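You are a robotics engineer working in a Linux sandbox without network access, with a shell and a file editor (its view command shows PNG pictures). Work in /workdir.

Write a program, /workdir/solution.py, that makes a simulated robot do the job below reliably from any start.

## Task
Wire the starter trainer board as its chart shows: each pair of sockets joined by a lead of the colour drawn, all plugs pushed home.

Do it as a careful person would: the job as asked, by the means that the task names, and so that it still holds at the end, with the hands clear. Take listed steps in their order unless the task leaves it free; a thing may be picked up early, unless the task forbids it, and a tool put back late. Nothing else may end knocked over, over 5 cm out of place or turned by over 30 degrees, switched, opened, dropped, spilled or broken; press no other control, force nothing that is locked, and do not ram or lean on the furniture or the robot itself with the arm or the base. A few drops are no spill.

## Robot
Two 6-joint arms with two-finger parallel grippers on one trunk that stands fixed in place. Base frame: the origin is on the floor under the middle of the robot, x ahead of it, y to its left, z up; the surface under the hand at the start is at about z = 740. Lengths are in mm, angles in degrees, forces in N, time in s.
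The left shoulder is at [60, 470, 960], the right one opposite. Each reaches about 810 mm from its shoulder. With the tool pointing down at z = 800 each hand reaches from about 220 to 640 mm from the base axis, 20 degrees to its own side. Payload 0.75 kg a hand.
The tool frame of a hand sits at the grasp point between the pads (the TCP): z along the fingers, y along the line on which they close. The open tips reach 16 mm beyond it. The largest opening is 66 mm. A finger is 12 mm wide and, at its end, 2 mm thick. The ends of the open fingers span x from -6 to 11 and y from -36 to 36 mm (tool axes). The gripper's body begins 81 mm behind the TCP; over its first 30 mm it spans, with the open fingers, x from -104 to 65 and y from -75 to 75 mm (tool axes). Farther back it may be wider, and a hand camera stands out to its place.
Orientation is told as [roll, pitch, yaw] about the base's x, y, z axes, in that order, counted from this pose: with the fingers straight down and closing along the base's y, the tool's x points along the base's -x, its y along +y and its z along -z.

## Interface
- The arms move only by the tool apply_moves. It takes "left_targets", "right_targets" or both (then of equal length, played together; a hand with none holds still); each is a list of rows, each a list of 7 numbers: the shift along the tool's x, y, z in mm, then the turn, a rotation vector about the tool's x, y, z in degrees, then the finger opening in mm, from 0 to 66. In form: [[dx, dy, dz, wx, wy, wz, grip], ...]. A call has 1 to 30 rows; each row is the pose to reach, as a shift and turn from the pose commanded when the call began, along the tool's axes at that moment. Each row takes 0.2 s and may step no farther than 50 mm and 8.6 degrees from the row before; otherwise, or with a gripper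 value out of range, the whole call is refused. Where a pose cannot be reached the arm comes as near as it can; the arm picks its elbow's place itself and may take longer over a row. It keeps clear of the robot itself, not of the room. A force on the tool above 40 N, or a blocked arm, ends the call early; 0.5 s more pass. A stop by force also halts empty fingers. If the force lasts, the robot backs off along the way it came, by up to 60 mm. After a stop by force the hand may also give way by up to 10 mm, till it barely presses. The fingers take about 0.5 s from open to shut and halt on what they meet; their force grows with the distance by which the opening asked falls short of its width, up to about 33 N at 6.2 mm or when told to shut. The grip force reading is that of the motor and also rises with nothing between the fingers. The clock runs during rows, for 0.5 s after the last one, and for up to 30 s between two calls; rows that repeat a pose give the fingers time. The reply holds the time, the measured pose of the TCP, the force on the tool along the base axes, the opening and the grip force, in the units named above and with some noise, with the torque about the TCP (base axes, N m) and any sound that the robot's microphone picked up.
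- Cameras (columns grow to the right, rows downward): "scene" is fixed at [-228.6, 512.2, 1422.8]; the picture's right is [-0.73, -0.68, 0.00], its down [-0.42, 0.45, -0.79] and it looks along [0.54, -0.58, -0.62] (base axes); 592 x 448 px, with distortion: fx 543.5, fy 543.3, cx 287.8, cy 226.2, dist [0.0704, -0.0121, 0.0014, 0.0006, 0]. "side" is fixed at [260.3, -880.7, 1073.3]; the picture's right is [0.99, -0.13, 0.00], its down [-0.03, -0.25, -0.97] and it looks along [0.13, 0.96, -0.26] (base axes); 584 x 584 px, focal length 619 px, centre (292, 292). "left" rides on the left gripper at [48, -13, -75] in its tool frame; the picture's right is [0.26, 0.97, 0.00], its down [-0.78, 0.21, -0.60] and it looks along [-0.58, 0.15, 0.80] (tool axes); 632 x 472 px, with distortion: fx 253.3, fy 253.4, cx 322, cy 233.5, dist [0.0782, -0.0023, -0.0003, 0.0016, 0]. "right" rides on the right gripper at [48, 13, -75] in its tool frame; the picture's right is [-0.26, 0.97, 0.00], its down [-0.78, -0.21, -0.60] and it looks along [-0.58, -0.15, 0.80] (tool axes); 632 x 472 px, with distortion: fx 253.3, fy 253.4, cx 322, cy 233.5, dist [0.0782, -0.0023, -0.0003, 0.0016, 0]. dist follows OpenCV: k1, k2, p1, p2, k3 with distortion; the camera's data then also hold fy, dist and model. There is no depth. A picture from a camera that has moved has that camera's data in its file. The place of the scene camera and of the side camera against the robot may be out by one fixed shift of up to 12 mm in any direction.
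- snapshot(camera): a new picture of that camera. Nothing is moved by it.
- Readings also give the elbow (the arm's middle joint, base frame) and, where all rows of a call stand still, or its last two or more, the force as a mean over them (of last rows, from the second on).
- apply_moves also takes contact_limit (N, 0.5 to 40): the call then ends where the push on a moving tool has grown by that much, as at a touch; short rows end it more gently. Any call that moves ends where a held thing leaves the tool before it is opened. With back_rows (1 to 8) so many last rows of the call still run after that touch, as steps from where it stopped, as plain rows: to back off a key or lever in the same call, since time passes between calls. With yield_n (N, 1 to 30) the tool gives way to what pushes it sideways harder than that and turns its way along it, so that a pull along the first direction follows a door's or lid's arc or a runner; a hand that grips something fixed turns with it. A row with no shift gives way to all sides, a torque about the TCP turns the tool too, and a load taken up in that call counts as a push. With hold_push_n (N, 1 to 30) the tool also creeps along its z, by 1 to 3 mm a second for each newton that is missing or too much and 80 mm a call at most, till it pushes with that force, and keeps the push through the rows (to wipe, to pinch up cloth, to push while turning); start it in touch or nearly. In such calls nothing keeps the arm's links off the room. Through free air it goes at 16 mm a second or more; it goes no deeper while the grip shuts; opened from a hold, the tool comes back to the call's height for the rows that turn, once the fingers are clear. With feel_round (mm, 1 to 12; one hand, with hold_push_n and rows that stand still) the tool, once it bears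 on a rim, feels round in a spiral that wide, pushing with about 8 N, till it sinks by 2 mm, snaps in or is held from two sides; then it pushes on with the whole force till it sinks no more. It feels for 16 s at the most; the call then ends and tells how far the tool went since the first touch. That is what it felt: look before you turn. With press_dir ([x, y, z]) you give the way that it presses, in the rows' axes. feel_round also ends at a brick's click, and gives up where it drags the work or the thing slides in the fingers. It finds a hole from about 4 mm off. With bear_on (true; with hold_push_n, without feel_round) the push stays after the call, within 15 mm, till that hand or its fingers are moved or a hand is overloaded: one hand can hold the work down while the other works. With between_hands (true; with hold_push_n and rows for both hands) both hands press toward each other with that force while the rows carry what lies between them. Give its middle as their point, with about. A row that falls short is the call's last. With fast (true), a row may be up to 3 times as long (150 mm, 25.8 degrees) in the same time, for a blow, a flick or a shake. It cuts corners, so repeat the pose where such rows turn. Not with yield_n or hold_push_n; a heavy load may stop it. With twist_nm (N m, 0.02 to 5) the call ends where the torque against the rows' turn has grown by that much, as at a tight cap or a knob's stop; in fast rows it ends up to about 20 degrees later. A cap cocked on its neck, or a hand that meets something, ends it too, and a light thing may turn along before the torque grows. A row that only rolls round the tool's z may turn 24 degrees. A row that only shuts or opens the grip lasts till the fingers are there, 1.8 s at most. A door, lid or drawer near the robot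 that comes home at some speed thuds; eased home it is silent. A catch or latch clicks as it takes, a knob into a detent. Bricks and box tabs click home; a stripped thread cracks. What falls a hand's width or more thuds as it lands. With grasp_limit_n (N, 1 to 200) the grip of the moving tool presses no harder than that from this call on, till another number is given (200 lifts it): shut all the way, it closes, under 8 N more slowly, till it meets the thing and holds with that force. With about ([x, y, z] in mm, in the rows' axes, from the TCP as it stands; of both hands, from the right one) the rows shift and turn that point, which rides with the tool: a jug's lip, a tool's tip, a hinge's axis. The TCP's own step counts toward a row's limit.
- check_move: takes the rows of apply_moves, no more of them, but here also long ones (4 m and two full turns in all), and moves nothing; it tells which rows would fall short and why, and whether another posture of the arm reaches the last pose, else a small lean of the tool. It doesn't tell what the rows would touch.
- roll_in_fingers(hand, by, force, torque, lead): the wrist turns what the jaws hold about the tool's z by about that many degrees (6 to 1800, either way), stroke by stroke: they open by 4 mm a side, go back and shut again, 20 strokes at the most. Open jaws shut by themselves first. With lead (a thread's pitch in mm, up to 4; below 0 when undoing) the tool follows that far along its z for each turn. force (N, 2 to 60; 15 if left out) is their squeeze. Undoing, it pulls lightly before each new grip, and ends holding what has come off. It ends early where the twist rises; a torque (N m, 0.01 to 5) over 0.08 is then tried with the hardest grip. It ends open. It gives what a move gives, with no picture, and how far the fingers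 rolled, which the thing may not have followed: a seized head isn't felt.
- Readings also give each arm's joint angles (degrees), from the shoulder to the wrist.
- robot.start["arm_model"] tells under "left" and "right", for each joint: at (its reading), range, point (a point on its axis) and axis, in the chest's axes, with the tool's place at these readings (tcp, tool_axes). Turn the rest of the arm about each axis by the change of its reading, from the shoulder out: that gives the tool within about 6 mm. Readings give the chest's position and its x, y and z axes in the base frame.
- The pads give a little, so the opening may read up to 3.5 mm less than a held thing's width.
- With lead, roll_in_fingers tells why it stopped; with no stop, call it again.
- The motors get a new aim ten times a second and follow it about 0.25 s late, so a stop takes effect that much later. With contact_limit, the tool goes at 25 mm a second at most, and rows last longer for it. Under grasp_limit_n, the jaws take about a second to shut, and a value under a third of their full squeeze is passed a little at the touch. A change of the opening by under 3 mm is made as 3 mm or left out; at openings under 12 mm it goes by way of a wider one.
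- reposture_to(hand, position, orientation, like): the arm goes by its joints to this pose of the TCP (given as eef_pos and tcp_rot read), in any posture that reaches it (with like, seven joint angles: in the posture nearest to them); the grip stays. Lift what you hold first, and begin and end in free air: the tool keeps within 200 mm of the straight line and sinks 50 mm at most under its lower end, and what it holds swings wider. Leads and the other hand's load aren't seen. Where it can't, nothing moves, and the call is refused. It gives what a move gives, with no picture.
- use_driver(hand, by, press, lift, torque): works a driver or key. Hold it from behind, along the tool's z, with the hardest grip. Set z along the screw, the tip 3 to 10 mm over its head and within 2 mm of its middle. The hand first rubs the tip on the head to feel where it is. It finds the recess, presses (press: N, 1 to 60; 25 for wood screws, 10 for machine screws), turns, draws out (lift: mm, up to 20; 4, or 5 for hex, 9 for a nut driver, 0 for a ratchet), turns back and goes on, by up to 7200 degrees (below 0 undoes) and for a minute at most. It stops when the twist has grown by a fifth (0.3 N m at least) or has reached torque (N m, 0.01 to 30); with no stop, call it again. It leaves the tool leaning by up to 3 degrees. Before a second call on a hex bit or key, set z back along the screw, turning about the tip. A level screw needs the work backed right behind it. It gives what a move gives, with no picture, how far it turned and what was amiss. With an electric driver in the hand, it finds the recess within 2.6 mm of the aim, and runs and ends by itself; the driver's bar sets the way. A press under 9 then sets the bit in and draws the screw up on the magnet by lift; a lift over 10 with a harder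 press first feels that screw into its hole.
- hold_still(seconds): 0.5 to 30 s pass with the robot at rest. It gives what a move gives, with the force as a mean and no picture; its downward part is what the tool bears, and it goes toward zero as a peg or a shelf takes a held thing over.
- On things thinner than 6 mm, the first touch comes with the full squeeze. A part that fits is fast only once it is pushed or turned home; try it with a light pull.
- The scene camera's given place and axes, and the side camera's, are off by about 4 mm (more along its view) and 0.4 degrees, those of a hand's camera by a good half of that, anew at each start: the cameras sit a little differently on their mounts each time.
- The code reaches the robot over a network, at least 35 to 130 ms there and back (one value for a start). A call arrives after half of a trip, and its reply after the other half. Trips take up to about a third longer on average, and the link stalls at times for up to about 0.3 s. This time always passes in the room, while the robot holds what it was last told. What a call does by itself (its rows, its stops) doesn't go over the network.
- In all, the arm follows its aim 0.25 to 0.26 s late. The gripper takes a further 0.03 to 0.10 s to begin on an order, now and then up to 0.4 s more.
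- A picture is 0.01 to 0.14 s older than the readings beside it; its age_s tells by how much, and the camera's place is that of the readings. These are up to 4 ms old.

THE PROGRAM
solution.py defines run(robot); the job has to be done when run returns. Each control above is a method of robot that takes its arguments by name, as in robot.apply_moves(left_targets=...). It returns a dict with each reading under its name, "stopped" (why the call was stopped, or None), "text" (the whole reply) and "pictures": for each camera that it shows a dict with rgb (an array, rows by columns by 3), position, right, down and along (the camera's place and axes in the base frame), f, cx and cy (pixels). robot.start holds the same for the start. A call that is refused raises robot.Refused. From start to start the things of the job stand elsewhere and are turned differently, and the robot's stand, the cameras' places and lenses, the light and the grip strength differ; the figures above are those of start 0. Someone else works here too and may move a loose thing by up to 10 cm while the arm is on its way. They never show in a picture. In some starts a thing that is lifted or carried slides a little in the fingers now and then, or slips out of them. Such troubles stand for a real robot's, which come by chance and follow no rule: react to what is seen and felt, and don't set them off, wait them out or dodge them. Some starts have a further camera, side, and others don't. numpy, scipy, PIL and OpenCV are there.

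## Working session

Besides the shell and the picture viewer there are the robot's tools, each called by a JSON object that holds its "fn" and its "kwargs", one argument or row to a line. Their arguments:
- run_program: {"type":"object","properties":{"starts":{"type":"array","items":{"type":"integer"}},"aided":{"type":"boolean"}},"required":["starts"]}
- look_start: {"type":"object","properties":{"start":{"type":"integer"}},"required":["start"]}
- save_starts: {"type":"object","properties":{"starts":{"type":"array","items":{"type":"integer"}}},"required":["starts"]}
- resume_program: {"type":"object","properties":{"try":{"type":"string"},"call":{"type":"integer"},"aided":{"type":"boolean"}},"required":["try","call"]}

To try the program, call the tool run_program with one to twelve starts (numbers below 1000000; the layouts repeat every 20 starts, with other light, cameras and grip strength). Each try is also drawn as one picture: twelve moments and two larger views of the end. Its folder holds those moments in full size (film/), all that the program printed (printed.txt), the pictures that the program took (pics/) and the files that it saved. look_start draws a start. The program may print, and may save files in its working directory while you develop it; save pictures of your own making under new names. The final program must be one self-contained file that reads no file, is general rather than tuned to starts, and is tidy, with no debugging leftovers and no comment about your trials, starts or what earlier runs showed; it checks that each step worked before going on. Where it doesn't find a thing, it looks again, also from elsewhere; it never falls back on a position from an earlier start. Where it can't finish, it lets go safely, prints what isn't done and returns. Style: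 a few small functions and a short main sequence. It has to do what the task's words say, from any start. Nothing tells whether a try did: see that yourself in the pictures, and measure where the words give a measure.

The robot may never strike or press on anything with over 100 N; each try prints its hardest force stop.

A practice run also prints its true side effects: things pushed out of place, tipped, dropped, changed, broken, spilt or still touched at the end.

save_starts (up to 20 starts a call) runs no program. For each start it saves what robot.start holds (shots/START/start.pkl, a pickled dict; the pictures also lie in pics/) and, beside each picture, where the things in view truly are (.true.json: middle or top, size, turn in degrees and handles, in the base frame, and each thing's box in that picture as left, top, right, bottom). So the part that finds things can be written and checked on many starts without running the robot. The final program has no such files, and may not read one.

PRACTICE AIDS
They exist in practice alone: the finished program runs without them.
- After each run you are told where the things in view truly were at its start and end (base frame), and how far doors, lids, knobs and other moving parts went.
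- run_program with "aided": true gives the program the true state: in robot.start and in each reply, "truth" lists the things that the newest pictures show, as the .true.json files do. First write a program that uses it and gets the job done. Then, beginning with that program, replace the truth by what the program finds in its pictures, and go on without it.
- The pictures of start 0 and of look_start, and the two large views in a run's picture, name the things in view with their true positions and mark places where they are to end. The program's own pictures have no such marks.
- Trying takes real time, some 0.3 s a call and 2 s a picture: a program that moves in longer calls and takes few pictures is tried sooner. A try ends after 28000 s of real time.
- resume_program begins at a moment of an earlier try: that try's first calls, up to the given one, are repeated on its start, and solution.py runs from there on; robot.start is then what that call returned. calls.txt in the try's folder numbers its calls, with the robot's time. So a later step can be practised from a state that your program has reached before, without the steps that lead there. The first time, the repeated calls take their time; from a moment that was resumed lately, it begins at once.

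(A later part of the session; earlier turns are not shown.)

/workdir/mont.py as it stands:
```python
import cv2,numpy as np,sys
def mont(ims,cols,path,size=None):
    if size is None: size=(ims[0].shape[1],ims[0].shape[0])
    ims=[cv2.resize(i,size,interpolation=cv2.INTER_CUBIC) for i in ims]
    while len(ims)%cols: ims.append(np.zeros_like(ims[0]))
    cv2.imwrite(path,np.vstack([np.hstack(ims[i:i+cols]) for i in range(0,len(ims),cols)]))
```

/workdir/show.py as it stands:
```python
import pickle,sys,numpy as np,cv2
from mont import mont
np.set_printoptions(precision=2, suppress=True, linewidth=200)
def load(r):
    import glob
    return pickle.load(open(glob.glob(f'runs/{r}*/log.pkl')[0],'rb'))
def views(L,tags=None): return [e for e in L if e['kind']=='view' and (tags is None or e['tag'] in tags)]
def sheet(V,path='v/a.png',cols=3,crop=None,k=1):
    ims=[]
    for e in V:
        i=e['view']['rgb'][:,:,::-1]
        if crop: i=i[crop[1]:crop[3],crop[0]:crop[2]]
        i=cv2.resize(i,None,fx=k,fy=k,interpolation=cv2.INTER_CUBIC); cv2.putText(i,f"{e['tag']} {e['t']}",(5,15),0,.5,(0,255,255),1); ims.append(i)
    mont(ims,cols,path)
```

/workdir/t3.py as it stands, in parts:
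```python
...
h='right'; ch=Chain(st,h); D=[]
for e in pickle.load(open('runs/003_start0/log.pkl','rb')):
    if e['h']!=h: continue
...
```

View /workdir/v/a.png

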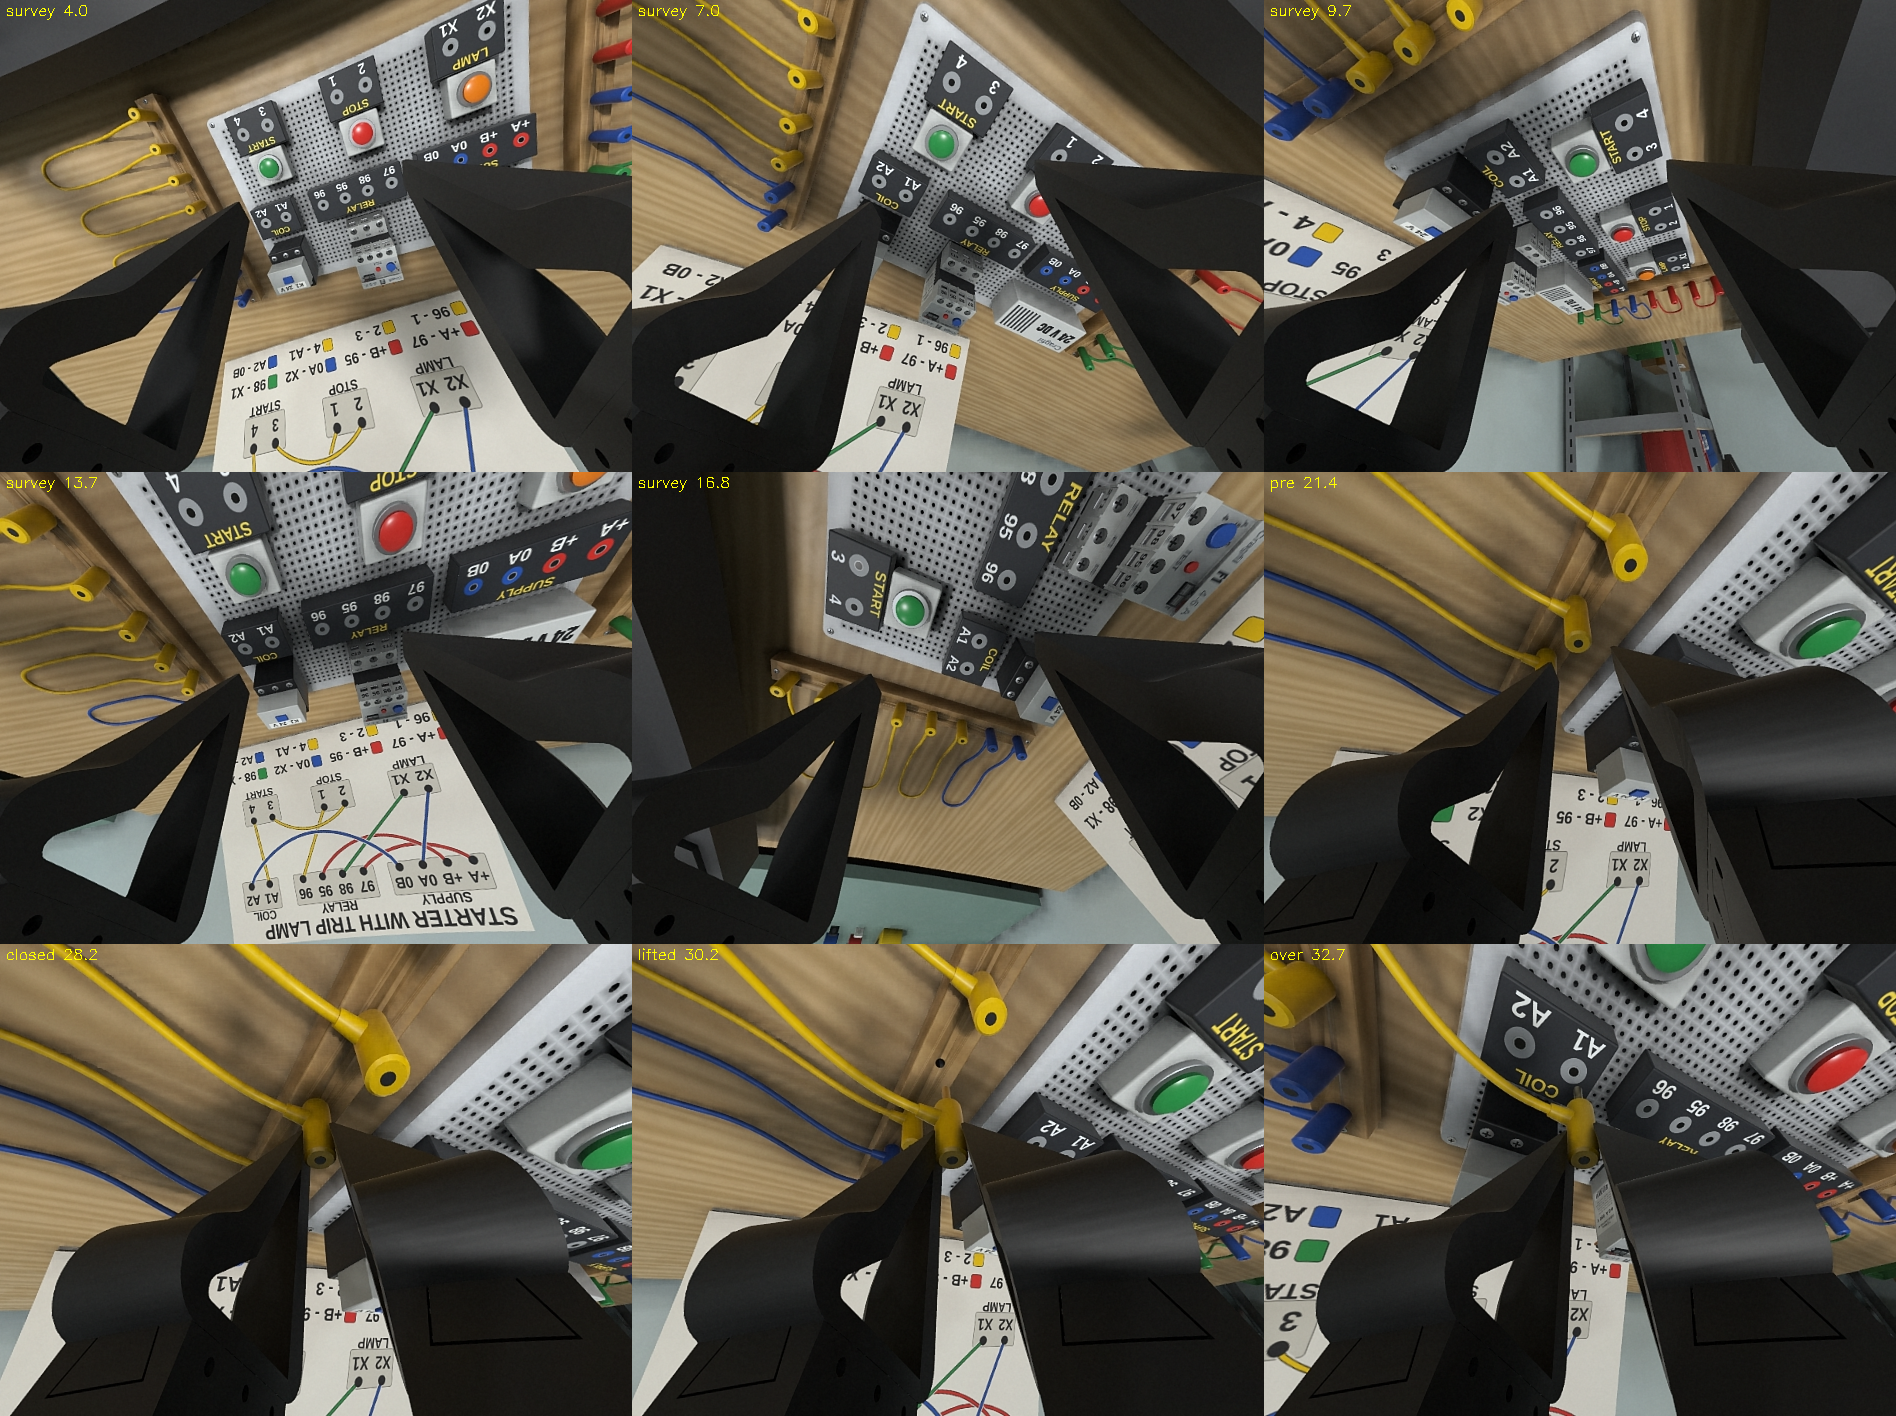

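View /workdir/v/b.png

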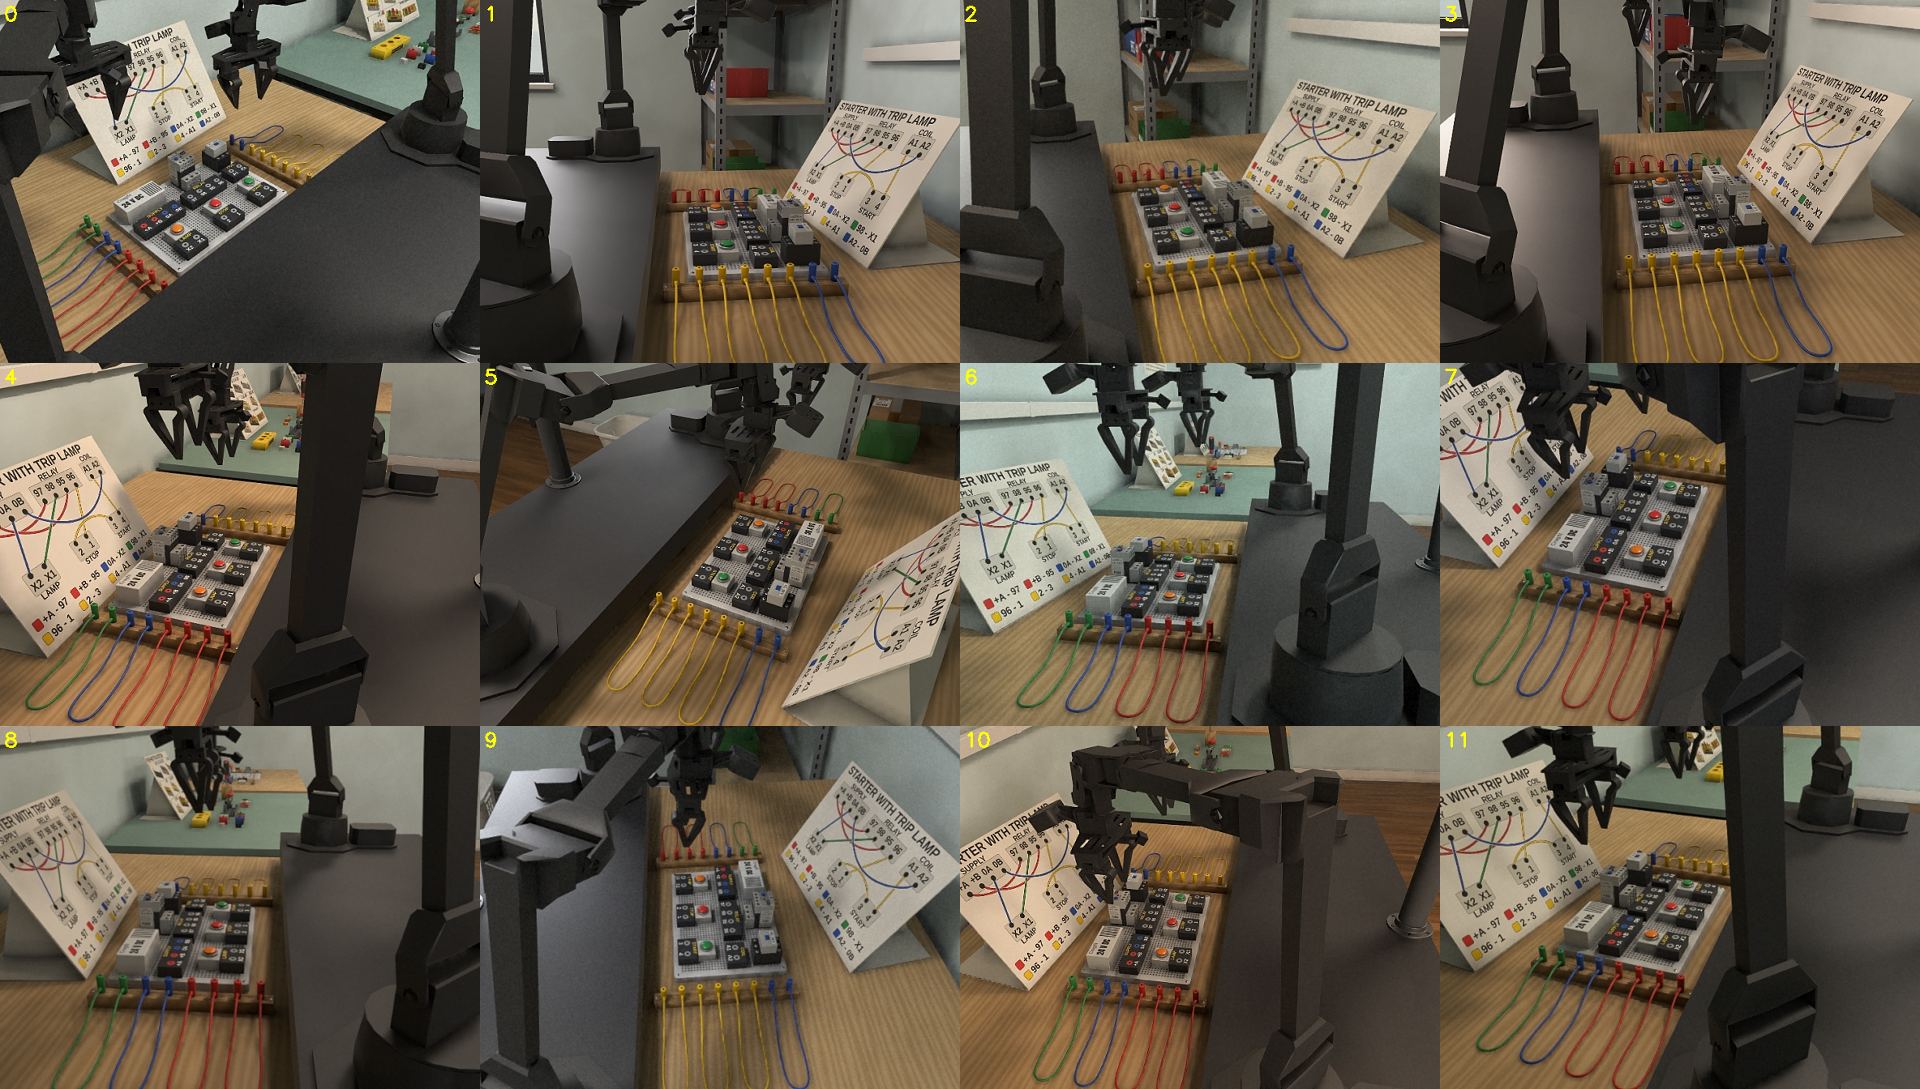

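```bash
cd /workdir; df -h . | tail -1; ls runs/007_start0 runs/007_start0/pics | head -40; head -12 runs/007_start0/calls.txt | cut -c1-200; du -sh runs/*; python -c "
from show import *
L=load('007'); V=views(L)
import glob
f=sorted(glob.glob('runs/007_start0/pics/*right*.png')); print(len(f),len(V))
print([np.abs(cv2.imread(x)[:,:,::-1].astype(int)-V[-1]['view']['rgb']).max() for x in f[-2:]])
M=[e for e in L if e['kind']=='move']; print(M[3]['reply'])
"; grep -h -i -A3 "STOPPED\|short\|reach" runs/00[3-6]*/printed.txt | cut -c1-300 | sort | uniq -c | sort -rn | head -20
```

```text
/dev/vda        252G  1.8G   80G   3% /
runs/007_start0:
calls.txt
film
film.png
log.pkl
pics
printed.txt
solution.py

runs/007_start0/pics:
000_left.json
000_left.png
000_right.json
000_right.png
000_scene.json
000_scene.png
000_side.json
000_side.png
003_right.json
003_right.png
006_right.json
006_right.png
008_right.json
008_right.png
011_right.json
011_right.png
013_right.json
013_right.png
016_right.json
016_right.png
024_right.json
024_right.png
026_right.json
026_right.png
029_right.json
029_right.png
036_right.json
036_right.png
046_right.json
046_right.png
1 2.2 s apply_moves
2 4.0 s apply_moves
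3 4.0 s snapshot
4 7.0 s apply_moves
5 7.0 s snapshot
6 9.7 s apply_moves
7 9.8 s snapshot
8 13.7 s apply_moves
9 13.8 s snapshot
10 16.8 s apply_moves
11 16.8 s snapshot
12 21.4 s apply_moves
14M	runs/002_start0
122M	runs/003_start0
20M	runs/004_start0
5.8M	runs/005_start0
65M	runs/006_start0
20M	runs/007_start0
12 11
[np.int64(255), np.int64(0)]
{'stopped': None, 'text': "time_s: 9.7\nleft_eef_pos: [297.3, 332.2, 1002.7]\nleft_tcp_rot: [-0.7, -0.8, -0.3]\nleft_force: [5.4, -3.5, 0.9]\nleft_mean force: [5.27, -3.17, 1.52]\nleft_wrist_torque: [0.11, 0.14, 0.01]\nleft_width: 66.0\nleft_gripper_force: 0.0\nleft_joint angles: [30.0, -15.4, 0.0, 117.5, 0.2, 77.0, 29.6]\nleft_elbow: [41.0, 481.0, 1265.0]\nright_eef_pos: [291.2, -171.1, 898.7]\nright_tcp_rot: [-1.8, -14.3, 86.1]\nright_force: [6.9, 7.1, -1.6]\nright_mean force: [6.4, 8.03, -1.44]\nright_wrist_torque: [-0.29, 0.15, 0.09]\nright_width: 66.0\nright_gripper_force: 0.1\nright_joint angles: [48.5, 4.3, 0.0, 118.4, 10.1, 45.2, -43.9]\nright_elbow: [113.9, -408.8, 1255.0]\nright joints allow a turn about the tool's z of: [220.0, -130.0]\nchest position: [-0.1, 0.1, 960.0]\nchest axes: [[1.0, 0.0, 0.0], [0.0, 1.0, 0.0], [0.0, 0.0, 1.0]]", 'time_s': 9.7, 'left_eef_pos': [297.3, 332.2, 1002.7], 'left_tcp_rot': [-0.7, -0.8, -0.3], 'left_force': [5.4, -3.5, 0.9], 'left_mean force': [5.27, -3.17, 1.52], 'left_wrist_torque': [0.11, 0.14, 0.01], 'left_width': 66.0, 'left_gripper_force': 0.0, 'left_joint angles': [30.0, -15.4, 0.0, 117.5, 0.2, 77.0, 29.6], 'left_elbow': [41.0, 481.0, 1265.0], 'right_eef_pos': [291.2, -171.1, 898.7], 'right_tcp_rot': [-1.8, -14.3, 86.1], 'right_force': [6.9, 7.1, -1.6], 'right_mean force': [6.4, 8.03, -1.44], 'right_wrist_torque': [-0.29, 0.15, 0.09], 'right_width': 66.0, 'right_gripper_force':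 0.1, 'right_joint angles': [48.5, 4.3, 0.0, 118.4, 10.1, 45.2, -43.9], 'right_elbow': [113.9, -408.8, 1255.0], "right joints allow a turn about the tool's z of": [220.0, -130.0], 'chest position': [-0.1, 0.1, 960.0], 'chest axes': [[1.0, 0.0, 0.0], [0.0, 1.0, 0.0], [0.0, 0.0, 1.0]]}
      4 --
      2 stopped in row 6 (right hand): the force on the tool passed its limit at 40 N (the readings are from after the stop); the commanded pose is now the measured one
      2 left_eef_pos: [296.8, 332.9, 1005.2]
      1 {'stopped': None, 'text': "right hand would fall short: row 2 (row 2: the arm would meet the robot's body; short by 23.0 mm and 0.0 degrees; no clear posture reaches the last pose from here; it does with the tool turned by [-25.0, 15.0, -8.0] degrees about the base axes)", 'right hand would fall sho
      1 {'stopped': None, 'text': "left hand would fall short: row 2 (row 2: the arm would meet the robot's body; short by 24.0 mm and 0.0 degrees; no clear posture reaches the last pose from here; it does with the tool turned by [25.0, 15.0, 8.0] degrees about the base axes)", 'left hand would fall short':
      1 time_s: 99.1
      1 sight [5, 24, 25, 26, 27, 30] [-0.04 -0.49  0.  ]
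      1 right plug0 15  . B B B B . B B B x x
      1 right plug0 0  B B B B B . B B B B x
      1 right plug0 -15  B B B B . . . B B B x
      1 push -30 [ 2.32  0.42 -9.12] [ 0.45 -1.2  -0.36] [-0.4, -1.9, 3.0] 10.5 None
      1 left_tcp_rot: [-0.9, -1.0, -0.1]
      1 left_force: [0.8, -0.2, 1.0]
      1 left plug0 15  . B B B B . B B B x x
      1 left plug0 0  B B B B B . B B B x x
      1 left plug0 -15  B B B B . . . B B B x
      1 cal right [-0.08 -0.36  0.1   1.06 -0.62  5.23  2.84  0.53 -1.31 -0.08 -0.34  0.02 -0.16  0.02  0.25] [0.14 0.7 ]
      1 STOPPED time_s: 99.1
      1   settle [ 0.89 -0.85 23.21] [ 1.07 -1.46  0.12]
```

```bash
cd /workdir; mkdir -p old; mv ba*.py t?.py obs.pkl cam.py kin.py old/ 2>/dev/null; cp src/core.py old/core0.py; mv src/e?.py old/
python - <<'E'
from show import *
import glob
L=load('007'); V=views(L,['pre','closed','lifted','over','nearA','pushA'])
sheet(V,'v/a.png',6,crop=(270,110,370,250),k=3)
ims=[]
for r in ['003','006']:
    V=views(load(r)); print(r,[(i,e['tag'],e['side'][0]) for i,e in enumerate(V)])
E
```

```text
Traceback (most recent call last):
  File "<stdin>", line 7, in <module>
  File "/workdir/show.py", line 7, in views
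    def views(L,tags=None): return [e for e in L if e['kind']=='view' and (tags is None or e['tag'] in tags)]
                                                    ~^^^^^^^^
KeyError: 'kind'
```

View /workdir/v/a.png

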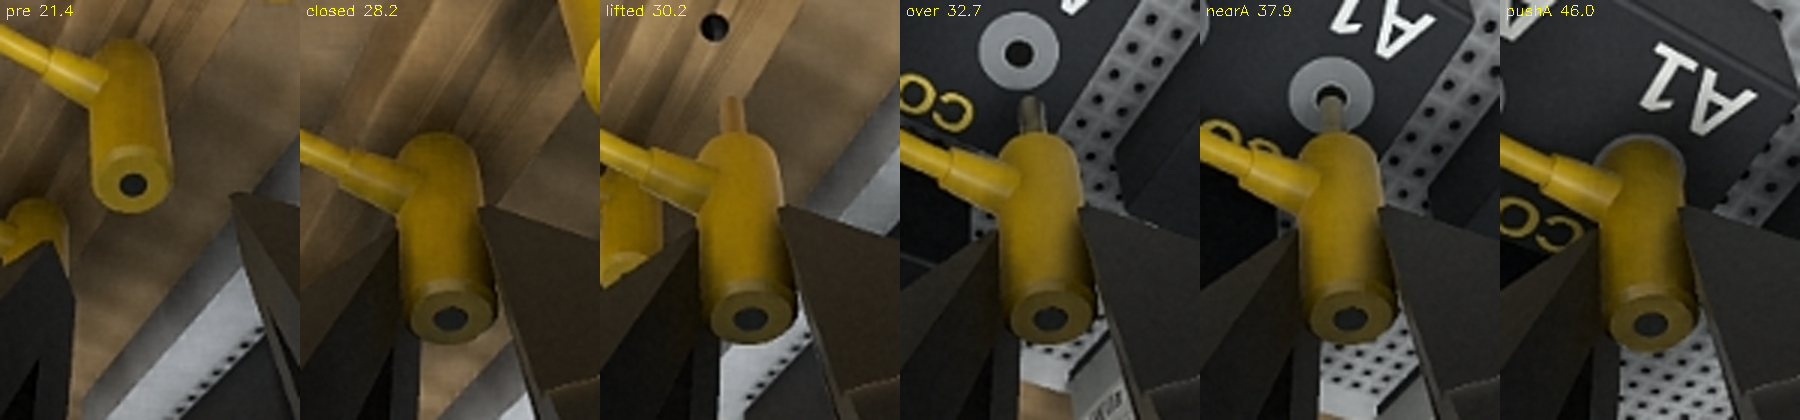

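```bash
cd /workdir; rm src/core.py
cat > src/a_geom.py <<'E'
"""Wires the starter trainer board as its chart shows. Lengths are in mm, angles in degrees."""
import copy
from dataclasses import dataclass, replace

import cv2
import numpy as np
from scipy import ndimage
from scipy.optimize import least_squares
from scipy.spatial.transform import Rotation

UP = np.array([0., 0., 1.])

# The kit: the sockets about the board's middle, heights, and a plug's sizes from its top.
NAMES = '+A +B 0A 0B 97 98 95 96 A1 A2 X2 X1 2 1 3 4'.split()
LAYOUT = np.array([[52., y, 0] for y in (148, 120, 92, 64, 18, -10, -38, -66, -116, -144)]
                  + [[-52., y, 0] for y in (125, 95, 15, -15, -95, -125)])
TABLE_Z, SOCKET_Z, RACKED_TOP_Z = 740., 778., 792.
RADIUS, HOLE, BOOT_AT, BODY, PIN = 6., 2.2, 21., 30., 16.
COLOURS = {'red': (200, 35, 28), 'yellow': (210, 165, 15), 'green': (45, 130, 55), 'blue': (40, 70, 160)}


class Trouble(Exception):
    """A step did not work."""


# ---------------------------------------------------------------- geometry

def turn(degrees):
    return cv2.Rodrigues(np.radians(np.asarray(degrees, float)))[0]


def turn_of(R):
    return Rotation.from_matrix(R).as_rotvec(degrees=True)


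def length(v):
    return np.linalg.norm(v, axis=-1)


def unit(v):
    return v / np.maximum(length(v), 1e-9)[..., None]


def heading(azimuth):
    a = np.radians(azimuth)
    return np.stack([np.cos(a), np.sin(a), 0 * a], -1)


def azimuth_of(v):
    return np.degrees(np.arctan2(v[1], v[0]))


def angle_between(a, b):
    return np.degrees(np.arccos(np.clip(np.sum(unit(a) * unit(b), -1), -1, 1)))


def swing(a, b):
    """The least rotation that takes direction a to direction b."""
    return turn(unit(np.cross(a, b)) * angle_between(a, b))


def nearest_rotation(columns):
    U, _, V = np.linalg.svd(np.array(columns, float).T)
    return U @ V


def between(start, end, most_shift, most_turn):
    """Poses in even steps after start, up to end."""
    (p0, R0), (p1, R1) = start, end
    w = turn_of(R1 @ R0.T)
    n = int(max(length(p1 - p0) / most_shift, length(w) / most_turn)) + 1
    return [(p0 + (p1 - p0) * k / n, turn(w * k / n) @ R0) for k in range(1, n + 1)]


def hand_axes(azimuth, lean):
    """Tool axes with the camera toward the azimuth and the hand leaning over to that side."""
    return turn([0, 0, azimuth - 180]) @ turn([0, 180 - lean, 0])


class View:
    """A picture with its camera."""

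    def __init__(self, picture):
        self.rgb = picture['rgb']
        self.pos = np.array(picture['position'], float)
        self.R = nearest_rotation([picture['right'], picture['down'], picture['along']])
        f = picture['f']
        self.K = np.array([[f, 0, picture['cx']], [0, picture.get('fy', f), picture['cy']], [0, 0, 1.]])
        self.dist = np.array(picture.get('dist', np.zeros(5)), float)

    def placed(self, pos, R):
        view = copy.copy(self)
        view.pos, view.R = pos, R
        return view

    def pixels(self, points):
        q = (np.asarray(points, float) - self.pos) @ self.R
        depth = np.maximum(q[..., 2], 1.)
        x, y = np.clip(q[..., 0] / depth, -3, 3), np.clip(q[..., 1] / depth, -3, 3)
        r = x * x + y * y
        k1, k2, p1, p2, k3 = self.dist
        gain = 1 + r * (k1 + r * (k2 + r * k3))
        x, y = x * gain + 2 * p1 * x * y + p2 * (r + 2 * x * x), y * gain + p1 * (r + 2 * y * y) + 2 * p2 * x * y
        return np.stack([self.K[0, 0] * x + self.K[0, 2], self.K[1, 1] * y + self.K[1, 2]], -1)

    def rays(self, pixels):
        flat = cv2.undistortPoints(np.array(pixels, float).reshape(-1, 1, 2), self.K, self.dist).reshape(-1, 2)
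        return unit(np.c_[flat, np.ones(len(flat))] @ self.R.T)

    def on_level(self, pixels, z):
        rays = self.rays(pixels)
        return self.pos + rays * ((z - self.pos[2]) / rays[:, 2])[:, None]

    def sees(self, points, margin=8):
        uv, size = self.pixels(points), np.array(self.rgb.shape[1::-1])
        return np.all((uv > margin) & (uv < size - margin), -1) & ((points - self.pos) @ self.R[:, 2] > 20)

    def sample(self, image, points):
        uv = self.pixels(points)
        return ndimage.map_coordinates(image, [uv[..., 1], uv[..., 0]], order=1)

    def plan(self, centre, half, scale):
        """The picture laid out on the level square about centre, with scale pixels to the mm."""
        steps = np.arange(-round(half * scale), round(half * scale) + 1) / scale
        X, Y = np.meshgrid(steps, steps, indexing='ij')
        uv = self.pixels(centre + np.stack([X, Y, 0 * X], -1)).astype(np.float32)
        return cv2.remap(self.rgb, uv[..., 0], uv[..., 1], cv2.INTER_LINEAR)

E
cat > src/b_arm.py <<'E'

# ---------------------------------------------------------------- the arms

class Arm:
    """One arm, driven in true coordinates: it allows for its joints' offsets, sag and friction."""

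    JOINTS = [0, 1, 3, 4, 5, 6]
    STIFFNESS = np.array([1.2, 4, 4, 1, 1.5, 1])    # N m a degree
    ERROR_SPREAD = np.r_[1, 1, 1, 2, 3, 4, 2, 2, 2, .25, .25, .25, .7, .7, .7]

    def __init__(self, robot, side):
        self.robot, self.side = robot, side
        self.sign = s = 1 if side == 'left' else -1
        model, chest = robot.start['arm_model'][side], np.array(robot.start['chest position'])
        self.q0 = np.array(model['at'])[self.JOINTS]
        self.points = np.array(model['point'])[self.JOINTS] + chest
        self.axes = unit(np.array(model['axis'])[self.JOINTS])
        self.tcp0, self.R0 = np.array(model['tcp']) + chest, nearest_rotation(model['tool_axes'])
        self.mount_p = np.array([47.7, -12.63 * s, -74.75])
        self.mount_R = nearest_rotation([[.256 * s, .9667, 0], [-.776, .2055 * s, -.5963], [-.5765, .1527 * s, .8027]])
        self.errors = np.zeros(15)    # joint offsets, shift and turn of the camera's mount, sag
        self.lag = np.array([[-.22, -1.5, -.42, -.05, -.3, -.45], [.18, .6, .45, .25, .28, -.02]])
        self.grip = 66.
        self.bias = self.tool_under(View(robot.start['pictures'][side]))[0] - robot.start[side + '_eef_pos']
        self.aim, self.aim_known = self.read_pose(robot.start), True
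        self.note(robot.start)

    def chain(self, q):
        """Place, axes and Jacobian of the tool at these joint angles."""
        R, t, axes, points = np.eye(3), np.zeros(3), [], []
        for axis, point, angle in zip(self.axes, self.points, q - self.q0):
            axes.append(R @ axis)
            points.append(R @ point + t)
            R = R @ turn(axis * angle)
            t = points[-1] - R @ point
        p, axes = R @ self.tcp0 + t, np.array(axes)
        return p, R @ self.R0, np.vstack([np.radians(np.cross(axes, p - np.array(points))).T, axes.T])

    def true_chain(self, q):
        sag = np.zeros(6)
        sag[[1, 2, 4]] = self.errors[12:] * self.chain(q)[2][2, [1, 2, 4]] / 7
        return self.chain(q + self.errors[:6] + sag)

    @staticmethod
    def joints_for(pose, q, chain):
        for _ in range(30):
            p, R, J = chain(q)
            miss = np.r_[pose[0] - p, turn_of(pose[1] @ R.T)]
            if np.abs(miss).max() < .003:
                return q
            step = np.linalg.solve(J, miss)
            q = q + step * min(1, 15 / np.abs(step).max())
        raise Trouble('a pose is out of reach')

    @property
    def pose(self):
        return self.true_chain(self.q)[:2]

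    def read_pose(self, reply):
        R = Rotation.from_euler('xyz', reply[self.side + '_tcp_rot'], degrees=True).as_matrix()
        return reply[self.side + '_eef_pos'] + self.bias, R @ hand_axes(180, 0)

    def note(self, reply):
        self.reply, self.width = reply, reply[self.side + '_width']
        rough = np.array(reply[self.side + '_joint angles'])[self.JOINTS]
        self.q = self.joints_for(self.read_pose(reply), rough, self.chain)

    def tool_under(self, view):
        R = view.R @ self.mount_R.T
        return view.pos - R @ self.mount_p, R

    def camera(self, view):
        """The view with its camera where it truly was."""
        p, R, _ = self.true_chain(view.q)
        return view.placed(p + R @ (self.mount_p + self.errors[6:9]), R @ turn(self.errors[9:12]) @ self.mount_R)

    def look(self):
        view = View(self.robot.snapshot(camera=self.side)['pictures'][self.side])
        view.q = self.q = self.joints_for(self.tool_under(view), self.q, self.chain)
        return self.camera(view)

    def rows(self, poses, grip):
        p0, R0 = self.aim
        rows = [[*(R0.T @ (p - p0)), *turn_of(R0.T @ R), grip] for p, R in poses]
        return {self.side + '_targets': np.array(rows, float).tolist()}

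    def play(self, aims, **options):
        """Sends aims for the joints to the motors."""
        poses = [self.aim]
        for q in aims:
            poses += between(poses[-1], self.chain(q)[:2], 48, 8.4)
        for k in range(1, len(poses), 30):
            self.note(self.robot.apply_moves(**self.rows(poses[k:k + 30], self.grip), **options))
            self.aim, self.q_aim = poses[k:k + 30][-1], aims[-1]
            if self.reply['stopped'] or 'out of reach' in self.reply['text']:
                self.aim, self.aim_known = self.read_pose(self.reply), False
                self.q_aim = self.q
                raise Trouble(self.reply['stopped'] or 'a pose is out of reach')

    def path(self, poses, speed):
        here, path = self.pose, [self.q]
        for pose in poses:
            for step in between(here, pose, speed, 6.5):
                path.append(self.joints_for(step, path[-1], self.true_chain))
            here = pose
        return path[1:]

    def reaches(self, *poses):
        try:
            path = self.path(poses, 60)
        except Trouble:
            return False
        rows = [self.chain(q)[:2] for q in path[::-1][::len(path) // 20 + 1][::-1]]
        return 'fall short' not in self.robot.check_move(**self.rows(rows, self.grip))['text']

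    def move(self, *poses, grip=None, speed=22, push=0):
        """Goes through the poses, speed mm a row, each joint led by its friction; push is a force downward."""
        self.grip = self.grip if grip is None else grip
        start, here, way, aims = self.q, self.q, np.zeros(6), []
        load = -np.degrees(self.true_chain(self.q)[2][2]) / 1000 * push / self.STIFFNESS
        for q in self.path(poses, speed):
            moves = np.abs(q - here) > .04
            way, here = np.where(moves, np.sign(q - here), way), np.where(moves, q, here)
            aims.append(q + self.lag.mean(0) + way * (self.lag[1] - self.lag[0]) / 2 + load)
        self.play(aims + aims[-1:])
        self.way = way * (way * (self.q - start) > .25)

    def learn_friction(self):
        for j in np.nonzero(self.way)[0]:
            k = int(self.way[j] > 0)
            self.lag[k, j] += .3 * np.clip(self.q_aim[j] - self.q[j] - self.lag[k, j], -.5, .5)

    def fly(self, *poses, **options):
        """A move that ends in free air."""
        self.move(*poses, **options)
        self.learn_friction()

    def settle(self, pose, within=.6, point=np.zeros(3)):
        """Comes to the pose until that point of the tool is near enough to its place."""
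        for _ in range(5):
            self.fly(pose, speed=8)
            p, R = self.pose
            miss = p + R @ point - pose[0] - pose[1] @ point
            if length(miss * [1, 1, .5]) < within:
                break
        return miss

    def set_grip(self, grip):
        self.grip = grip
        self.play([self.q_aim] * 2)

    def rise(self, z, speed=10):
        p, R = self.pose
        self.move((np.r_[p[:2], max(z, p[2])], R), speed=speed)

E
cat > src/c_vision.py <<'E'

# ---------------------------------------------------------------- seeing

def find_rings(view, centre, reach, scale=3, outer=7, size=9, least=.75):
    """Middles of bright rings with a dark hole on the level of centre, the best first."""
    steps = np.arange(-round(size * scale), round(size * scale) + 1) / scale
    r = np.hypot(*np.meshgrid(steps, steps))
    ring = np.clip((outer - r) * scale + .5, 0, 1) * np.clip((r - HOLE) * scale + .5, 0, 1)
    ring = cv2.GaussianBlur(ring.astype(np.float32), (0, 0), .5 * scale)
    m = cv2.matchTemplate(view.plan(centre, reach + size, scale).max(2).astype(np.float32), ring, cv2.TM_CCOEFF_NORMED)
    peaks = (m == ndimage.maximum_filter(m, 4 * scale + 1)) & (m > least)
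    i, j = np.nonzero(peaks[1:-1, 1:-1]) + np.ones((2, 1), int)
    fine = [(a - b) / np.minimum(2 * (a - 2 * m[i, j] + b), -1e-6)
            for a, b in ((m[i - 1, j], m[i + 1, j]), (m[i, j - 1], m[i, j + 1]))]
    found = np.c_[i + fine[0] - len(m) // 2, j + fine[1] - len(m) // 2, 0 * i] / scale + centre
    return found[np.argsort(-m[i, j])]


def find_tops(view, centre, reach):
    return find_rings(view, centre, reach, scale=4, outer=99, size=4, least=.8)


def match_layout(rings):
    """Which of the rings are which sockets."""
    found, model = rings[:, :2] @ [1, 1j], LAYOUT[:, :2] @ [1, 1j]
    a, b = np.triu_indices(len(found), 1)
    c, d = np.nonzero(np.abs(model[:, None] - model) > 90)
    gain = (found[a] - found[b])[:, None] / (model[c] - model[d])
    i, j = np.nonzero(np.abs(np.abs(gain) - 1) < .15)
    if not len(i):
        return [], []
    placed = found[a[i], None] + gain[i, j, None] * (model - model[c[j], None])
    gaps = np.abs(placed[:, :, None] - found)
    best = gaps[np.clip(1 - gaps.min(2) / 10, 0, 1).sum(1).argmax()]
    sockets = np.nonzero(best.min(1) < 8)[0]
    return sockets, best.argmin(1)[sockets]


def likeness(view, tint):
    """How nearly each pixel has this tint, from 0 to 1, whatever its brightness."""
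    rgb = cv2.GaussianBlur(view.rgb.astype(np.float32), (0, 0), .6)
    grey = angle_between(np.ones(3), tint)
    alike = np.clip((.62 * grey - angle_between(rgb, tint)) / (.36 * grey), 0, 1)
    return alike * np.clip((rgb.max(2) - 15) / 20, 0, 1)


def tint_about(view, top):
    ring = top + heading(np.arange(0, 360, 20)) * 3.8
    return np.array([np.median(view.sample(view.rgb[..., k].astype(float), ring)) for k in range(3)])


def colour_name(tint):
    misses = {name: angle_between(tint, np.array(rgb)) for name, rgb in COLOURS.items()}
    name = min(misses, key=misses.get)
    return name if misses[name] < 13 else None


@dataclass(eq=False)
class Plug:
    colour: str
    top: np.ndarray
    axis: np.ndarray    # from the pin to the top
    boot: np.ndarray    # the way the cord leaves

    @property
    def tip(self):
        return self.top - self.axis * (BODY + PIN)

    def moved(self, p, R):
        return replace(self, top=p + R @ self.top, axis=R @ self.axis, boot=R @ self.boot)

    def relative(self, p, R):
        return self.moved(-R.T @ p, R.T)


def find_boot(views, plug, tint):
    """The way in which the cord leaves the plug, and how well it is seen."""
    ways = heading(np.arange(0., 360, 3)) @ swing(UP, plug.axis).T
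    sideways = np.cross(plug.axis, ways)
    along = plug.top - plug.axis * BOOT_AT + ways[:, None] * np.linspace(8, 26, 10)[:, None]
    score = 0
    for view in views:
        alike = likeness(view, tint)
        flanks = sum(view.sample(alike, along + sideways[:, None] * d) for d in (-5, 5))
        score = score + (view.sample(alike, along) - .3 * flanks).mean(1) / len(views)
    score = ndimage.gaussian_filter1d(score, 2, mode='wrap')
    return ways[score.argmax()], score.max()

E
cat > src/d_job.py <<'E'

# ---------------------------------------------------------------- the bench

WIRING = [('yellow', '3', '2'), ('yellow', '4', 'A1'), ('yellow', '96', '1'), ('green', 'X1', '98'), ('blue', 'X2', '0A'),
          ('red', '+A', '97'), ('red', '+B', '95'), ('blue', 'A2', '0B')]
CARRY_Z = 900


class Bench:
    def __init__(self, robot):
        self.arms = [Arm(robot, 'left'), Arm(robot, 'right')]
        self.board = None    # x, y and turn
        self.sights = []
        self.tints = {}

    @property
    def sockets(self):
        return LAYOUT @ turn(UP * self.board[2]).T + [*self.board[:2], SOCKET_Z]

    def calibrate(self):
        def misses(x):
            self.board, self.arms[0].errors, self.arms[1].errors = x[:3], x[3:18], x[18:]
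            sockets = self.sockets
            seen = [(arm.camera(view).pixels(sockets[i]) - uv).ravel() for arm, view, i, uv in self.sights]
            return np.concatenate(seen + [arm.errors / arm.ERROR_SPREAD / 4 for arm in self.arms])
        start = np.concatenate([self.board] + [arm.errors for arm in self.arms])
        fit = least_squares(misses, start, loss='soft_l1', f_scale=.5, max_nfev=12)
        misses(fit.x)
        trace('cal', self.board, self.arms[0].errors, self.arms[1].errors, np.percentile(np.abs(fit.fun), [50, 90]))

    def find_board(self, arm, view):
        rings = find_rings(view, np.array([330, 0, SOCKET_Z]), 230, 2)
        i, j = match_layout(rings)
        trace('match', len(rings), len(i))
        if len(i) >= 9:
            if self.board is None:
                gain, middle = np.polyfit(LAYOUT[i, :2] @ [1, 1j], rings[j, :2] @ [1, 1j], 1)
                self.board = np.array([middle.real, middle.imag, np.angle(gain, deg=True)])
            self.sights.append((arm, view, i, view.pixels(rings[j])))
            self.calibrate()
        return len(i) >= 9

    def sight(self, arm, view):
        seen = {}
        for i, socket in enumerate(self.sockets):
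            if view.sees(socket) and length(socket - view.pos) < 330:
                for ring in find_rings(view, socket, 6)[:1]:
                    seen[i] = view.pixels(ring)
        trace('sight', list(seen))
        if len(seen) >= 3:
            self.sights.append((arm, view, list(seen), np.array(list(seen.values()))))
            self.calibrate()

    def survey(self, arm):
        views = []
        for p, azimuth, lean in [([330, 40, 990], 180, -15), ([300, 60, 920], 180, 15), ([340, 90, 910], 235, 0),
                                 ([300, 100, 930], 135, -5), ([290, 170, 900], 100, 15), ([380, 20, 880], 120, 15),
                                 ([350, 210, 900], 60, 15), ([330, 220, 960], 100, -15)]:
            arm.fly((np.array(p) * [1, arm.sign, 1], hand_axes(azimuth * arm.sign, lean)))
            views.append(arm.look())
            if len(views) > 2 or not self.find_board(arm, views[-1]):
                self.sight(arm, views[-1])
        return [arm.camera(view) for view in views]

    def find_racked(self, arm, views):
        found = []
        for view in views:
            for top in find_tops(view, np.array([345, 220 * arm.sign, RACKED_TOP_Z]), 150):
                tint = tint_about(view, top)
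                if colour_name(tint) and abs(top[1]) > 190:
                    found.append((length(top - view.pos), top, tint))
        plugs = []
        for _, top, tint in sorted(found, key=lambda f: f[0]):
            if all(length(top - plug.top) > 15 for plug in plugs):
                plugs.append(Plug(colour_name(tint), top, UP, heading(90 * arm.sign)))
                self.tints.setdefault((arm.side, colour_name(tint)), tint)
        plugs.sort(key=lambda plug: plug.top[0])
        trace('racked', [(p.colour, p.top) for p in plugs], self.tints)
        return [plugs[k:k + 2] for k in range(0, len(plugs), 2)]


def park(arm):
    arm.rise(CARRY_Z, 22)
    arm.fly((np.array([300, 330 * arm.sign, 1000.]), hand_axes(150 * arm.sign, 0)))


def take(bench, arm, plug, socket):
    s = arm.sign
    tint = bench.tints[arm.side, plug.colour]
    R = hand_axes(120 * s, -10)
    arm.fly((plug.top * [1, 1, 0] + UP * CARRY_Z - heading(120 * s) * 25, R), grip=40)
    above = arm.look()
    tops = find_tops(above, plug.top, 12)
    if not len(tops):
        raise Trouble('no plug')
    plug.top = tops[0]
    plug.boot, score = find_boot([above], plug, tint)
    trace('above', plug.top, azimuth_of(plug.boot), score)
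    for offset in (60, 75, 45, 90, 30, -45, -60):
        R = hand_axes(azimuth_of(plug.boot) - offset * s, 15)
        R_in = hand_axes(180 - offset * s, 15)
        poses = [(plug.top + UP * h, R) for h in (100, 30, 0)]
        if arm.reaches(*poses, poses[0], (socket + UP * 120, R_in), (socket + UP * 28, R_in)):
            break
    else:
        raise Trouble('no grasp')
    arm.fly(*poses[:2], grip=24)
    view = arm.look()
    tops = find_tops(view, plug.top, 5)
    trace('pre', offset, tops[:1] - plug.top, azimuth_of(find_boot([above, view], plug, tint)[0]))
    if len(tops):
        plug.top = tops[0]
    trace('settled', arm.settle((plug.top, R), 1))
    arm.set_grip(0)
    view = arm.look()
    trace('closed', arm.width, arm.pose[0] - plug.top, find_tops(view, plug.top, 5)[:1] - plug.top)
    if arm.width < 8:
        raise Trouble('missed')
    held = plug.relative(*arm.pose)
    arm.rise(plug.top[2] + 30, 6)
    arm.rise(CARRY_Z, 22)
    return held, R_in


def plug_in(bench, arm, held, R, socket):
    R = swing(R @ held.axis, UP) @ R
    at = socket - R @ held.tip
    arm.fly((at * [1, 1, 0] + UP * CARRY_Z, R), (at + UP * 15, R))
    view = arm.look()
    rings = find_rings(view, socket, 5, least=.6)
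    trace('hover', arm.width, rings[:1] - socket)
    if len(rings):
        at = rings[0] - R @ held.tip
    trace('near', arm.settle((at + UP * 3, R), .6, held.tip))
    arm.look()
    arm.move((at - UP * 4, R), speed=4)
    snap = False
    for push in (4, 8, 12, 16, 20, 24, 28, 32):
        z = arm.pose[0][2] - at[2]
        arm.move((at + UP * (z - 1.5), R), speed=5, push=push)
        z = arm.pose[0][2] - at[2]
        trace('push', push, arm.pose[0] - at, arm.reply[arm.side + '_force'])
        snap = 'snap' in arm.reply['text']
        if snap or z > -3:
            break
    arm.move(arm.pose)
    arm.look()
    trace('SNAP' if snap else 'NO SNAP', arm.pose[0] - at)
    arm.set_grip(22)
    arm.rise(socket[2] + 65)
    view = arm.look()
    trace('seated', find_tops(view, socket + UP * BODY, 8)[:1] - socket)
    arm.rise(CARRY_Z, 22)


def run(robot):
    bench = Bench(robot)
    left, right = bench.arms
    leads = []
    park(left)
    for arm in (right, left):
        leads += [(arm, lead) for lead in bench.find_racked(arm, bench.survey(arm))]
        park(arm)
    last = None
    for colour, outer, inner in WIRING:
        ends = [bench.sockets[NAMES.index(name)] for name in (outer, inner)]
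        arm, lead = min((l for l in leads if l[1][0].colour == colour),
                        key=lambda l: (np.sign(ends[0][1]) != l[0].sign, l[1][0].top[0]))
        leads.remove((arm, lead))
        if last not in (None, arm):
            park(last)
        last = arm
        for plug, socket, name in zip(lead[::-1], ends, (outer, inner)):
            trace('====', name, arm.side, colour)
            try:
                plug_in(bench, arm, *take(bench, arm, plug, socket), socket)
            except Trouble as trouble:
                trace('TROUBLE', trouble)
                arm.look()
                arm.move(arm.pose, grip=24)
                arm.rise(CARRY_Z)
        robot.snapshot(camera='scene')
    park(last)
E
cat > src/dev.py <<'E'

# ======== development only
import pickle, sys, time
np.set_printoptions(precision=2, suppress=True, linewidth=250)
LOG = []
class Spy:
    def __init__(self, robot):
        self.__dict__.update(robot=robot, n=0, t=0., start=robot.start, Refused=robot.Refused)
    def __getattr__(self, name):
        f = getattr(self.robot, name)
        def call(**k):
            r = f(**k)
            self.n += 1
            self.t = r.get('time_s', self.t)
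            extra = [l for l in r['text'].split('\n') if not l.startswith(('left_', 'right_', 'chest', 'time')) and 'joints allow' not in l]
            if name not in ('snapshot', 'check_move') and extra and extra != ['heard: snap']:
                trace('!!', name, extra)
            if name == 'check_move' and 'fall short' in r['text']:
                trace('check', r['text'][:160])
            return r
        return call
SPY = None
def trace(*a):
    print(f'[{SPY.n} {SPY.t:.0f}s]', *a, flush=True)
    LOG.append(dict(kind='trace', n=SPY.n, args=[x for x in a if isinstance(x, (str, float, int, np.ndarray))]))
_look, _play, _run = Arm.look, Arm.play, run
def look(self):
    v = _look(self)
    LOG.append(dict(kind='view', n=SPY.n, t=SPY.t, tag=sys._getframe(1).f_code.co_name, side=self.side, pose=self.pose, width=self.width,
                    view={k: getattr(v, k) for k in ('pos', 'R', 'K', 'dist', 'q')}, errors=self.errors.copy()))
    return v
def play(self, aims, **k):
    q0 = self.q
    try:
        _play(self, aims, **k)
    finally:
        LOG.append(dict(kind='move', n=SPY.n, side=self.side, aims=np.array(aims), q0=q0, q=self.q, pose=self.pose, force=self.reply[self.side + '_force'], width=self.width, tag=sys._getframe(2).f_code.co_name))
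Arm.look, Arm.play = look, play
def run(robot):
    global SPY
    SPY = Spy(robot)
    t0 = time.time()
    try:
        _run(SPY)
    finally:
        trace('real time', time.time() - t0)
        pickle.dump(LOG, open('log.pkl', 'wb'))
E
cat > build.sh <<'E'
#!/bin/sh
cd /workdir; cat src/[a-z]_*.py src/dev.py "$@" > solution.py; cat src/[a-z]_*.py > lib.py; echo 'def trace(*a): pass' >> lib.py; python -m py_compile solution.py
E
chmod +x build.sh; ./build.sh
cat > show.py <<'E'
import pickle,sys,glob,json,numpy as np,cv2
from mont import mont
import lib
from lib import *
np.set_printoptions(precision=2, suppress=True, linewidth=200)
def folder(r): return sorted(glob.glob(f'/workdir/runs/{int(r):03d}_*'))[0]
def load(r):
    d=folder(r); L=pickle.load(open(d+'/log.pkl','rb'))
    for e in L: e['dir']=d
    return L
def view_of(e):
    v=View.__new__(View); v.__dict__.update(e['view'])
    v.rgb=cv2.imread(f"{e['dir']}/pics/{e['n']:03d}_{e['side']}.png")[:,:,::-1].copy(); return v
def views(L,tags=None): return [e for e in L if e['kind']=='view' and (tags is None or e['tag'] in tags)]
def sheet(V,path='v/a.png',cols=3,crop=None,k=1):
    ims=[]
    for e in V:
        i=view_of(e).rgb[:,:,::-1]
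        if crop: i=i[crop[1]:crop[3],crop[0]:crop[2]]
        i=cv2.resize(i,None,fx=k,fy=k,interpolation=cv2.INTER_CUBIC if k>1 else cv2.INTER_AREA); cv2.putText(i,f"{e['n']} {e['tag']}",(5,15),0,.5,(0,255,255),1); ims.append(i)
    mont(ims,cols,path)
def pics(r,ns,path='v/a.png',cols=3,size=(632,472)):
    ims=[]
    for n in ns:
        for f in (sorted(glob.glob(f"{folder(r)}/pics/{n:03d}_*.png")) if isinstance(n,int) else sorted(glob.glob(f"{folder(r)}/pics/*_{n}.png"))):
            i=cv2.resize(cv2.imread(f),size,interpolation=cv2.INTER_AREA); cv2.putText(i,f.split('/')[-1][:-4],(5,15),0,.5,(0,255,255),1); ims.append(i)
    mont(ims,cols,path)
E
```

```text
(no output)
```

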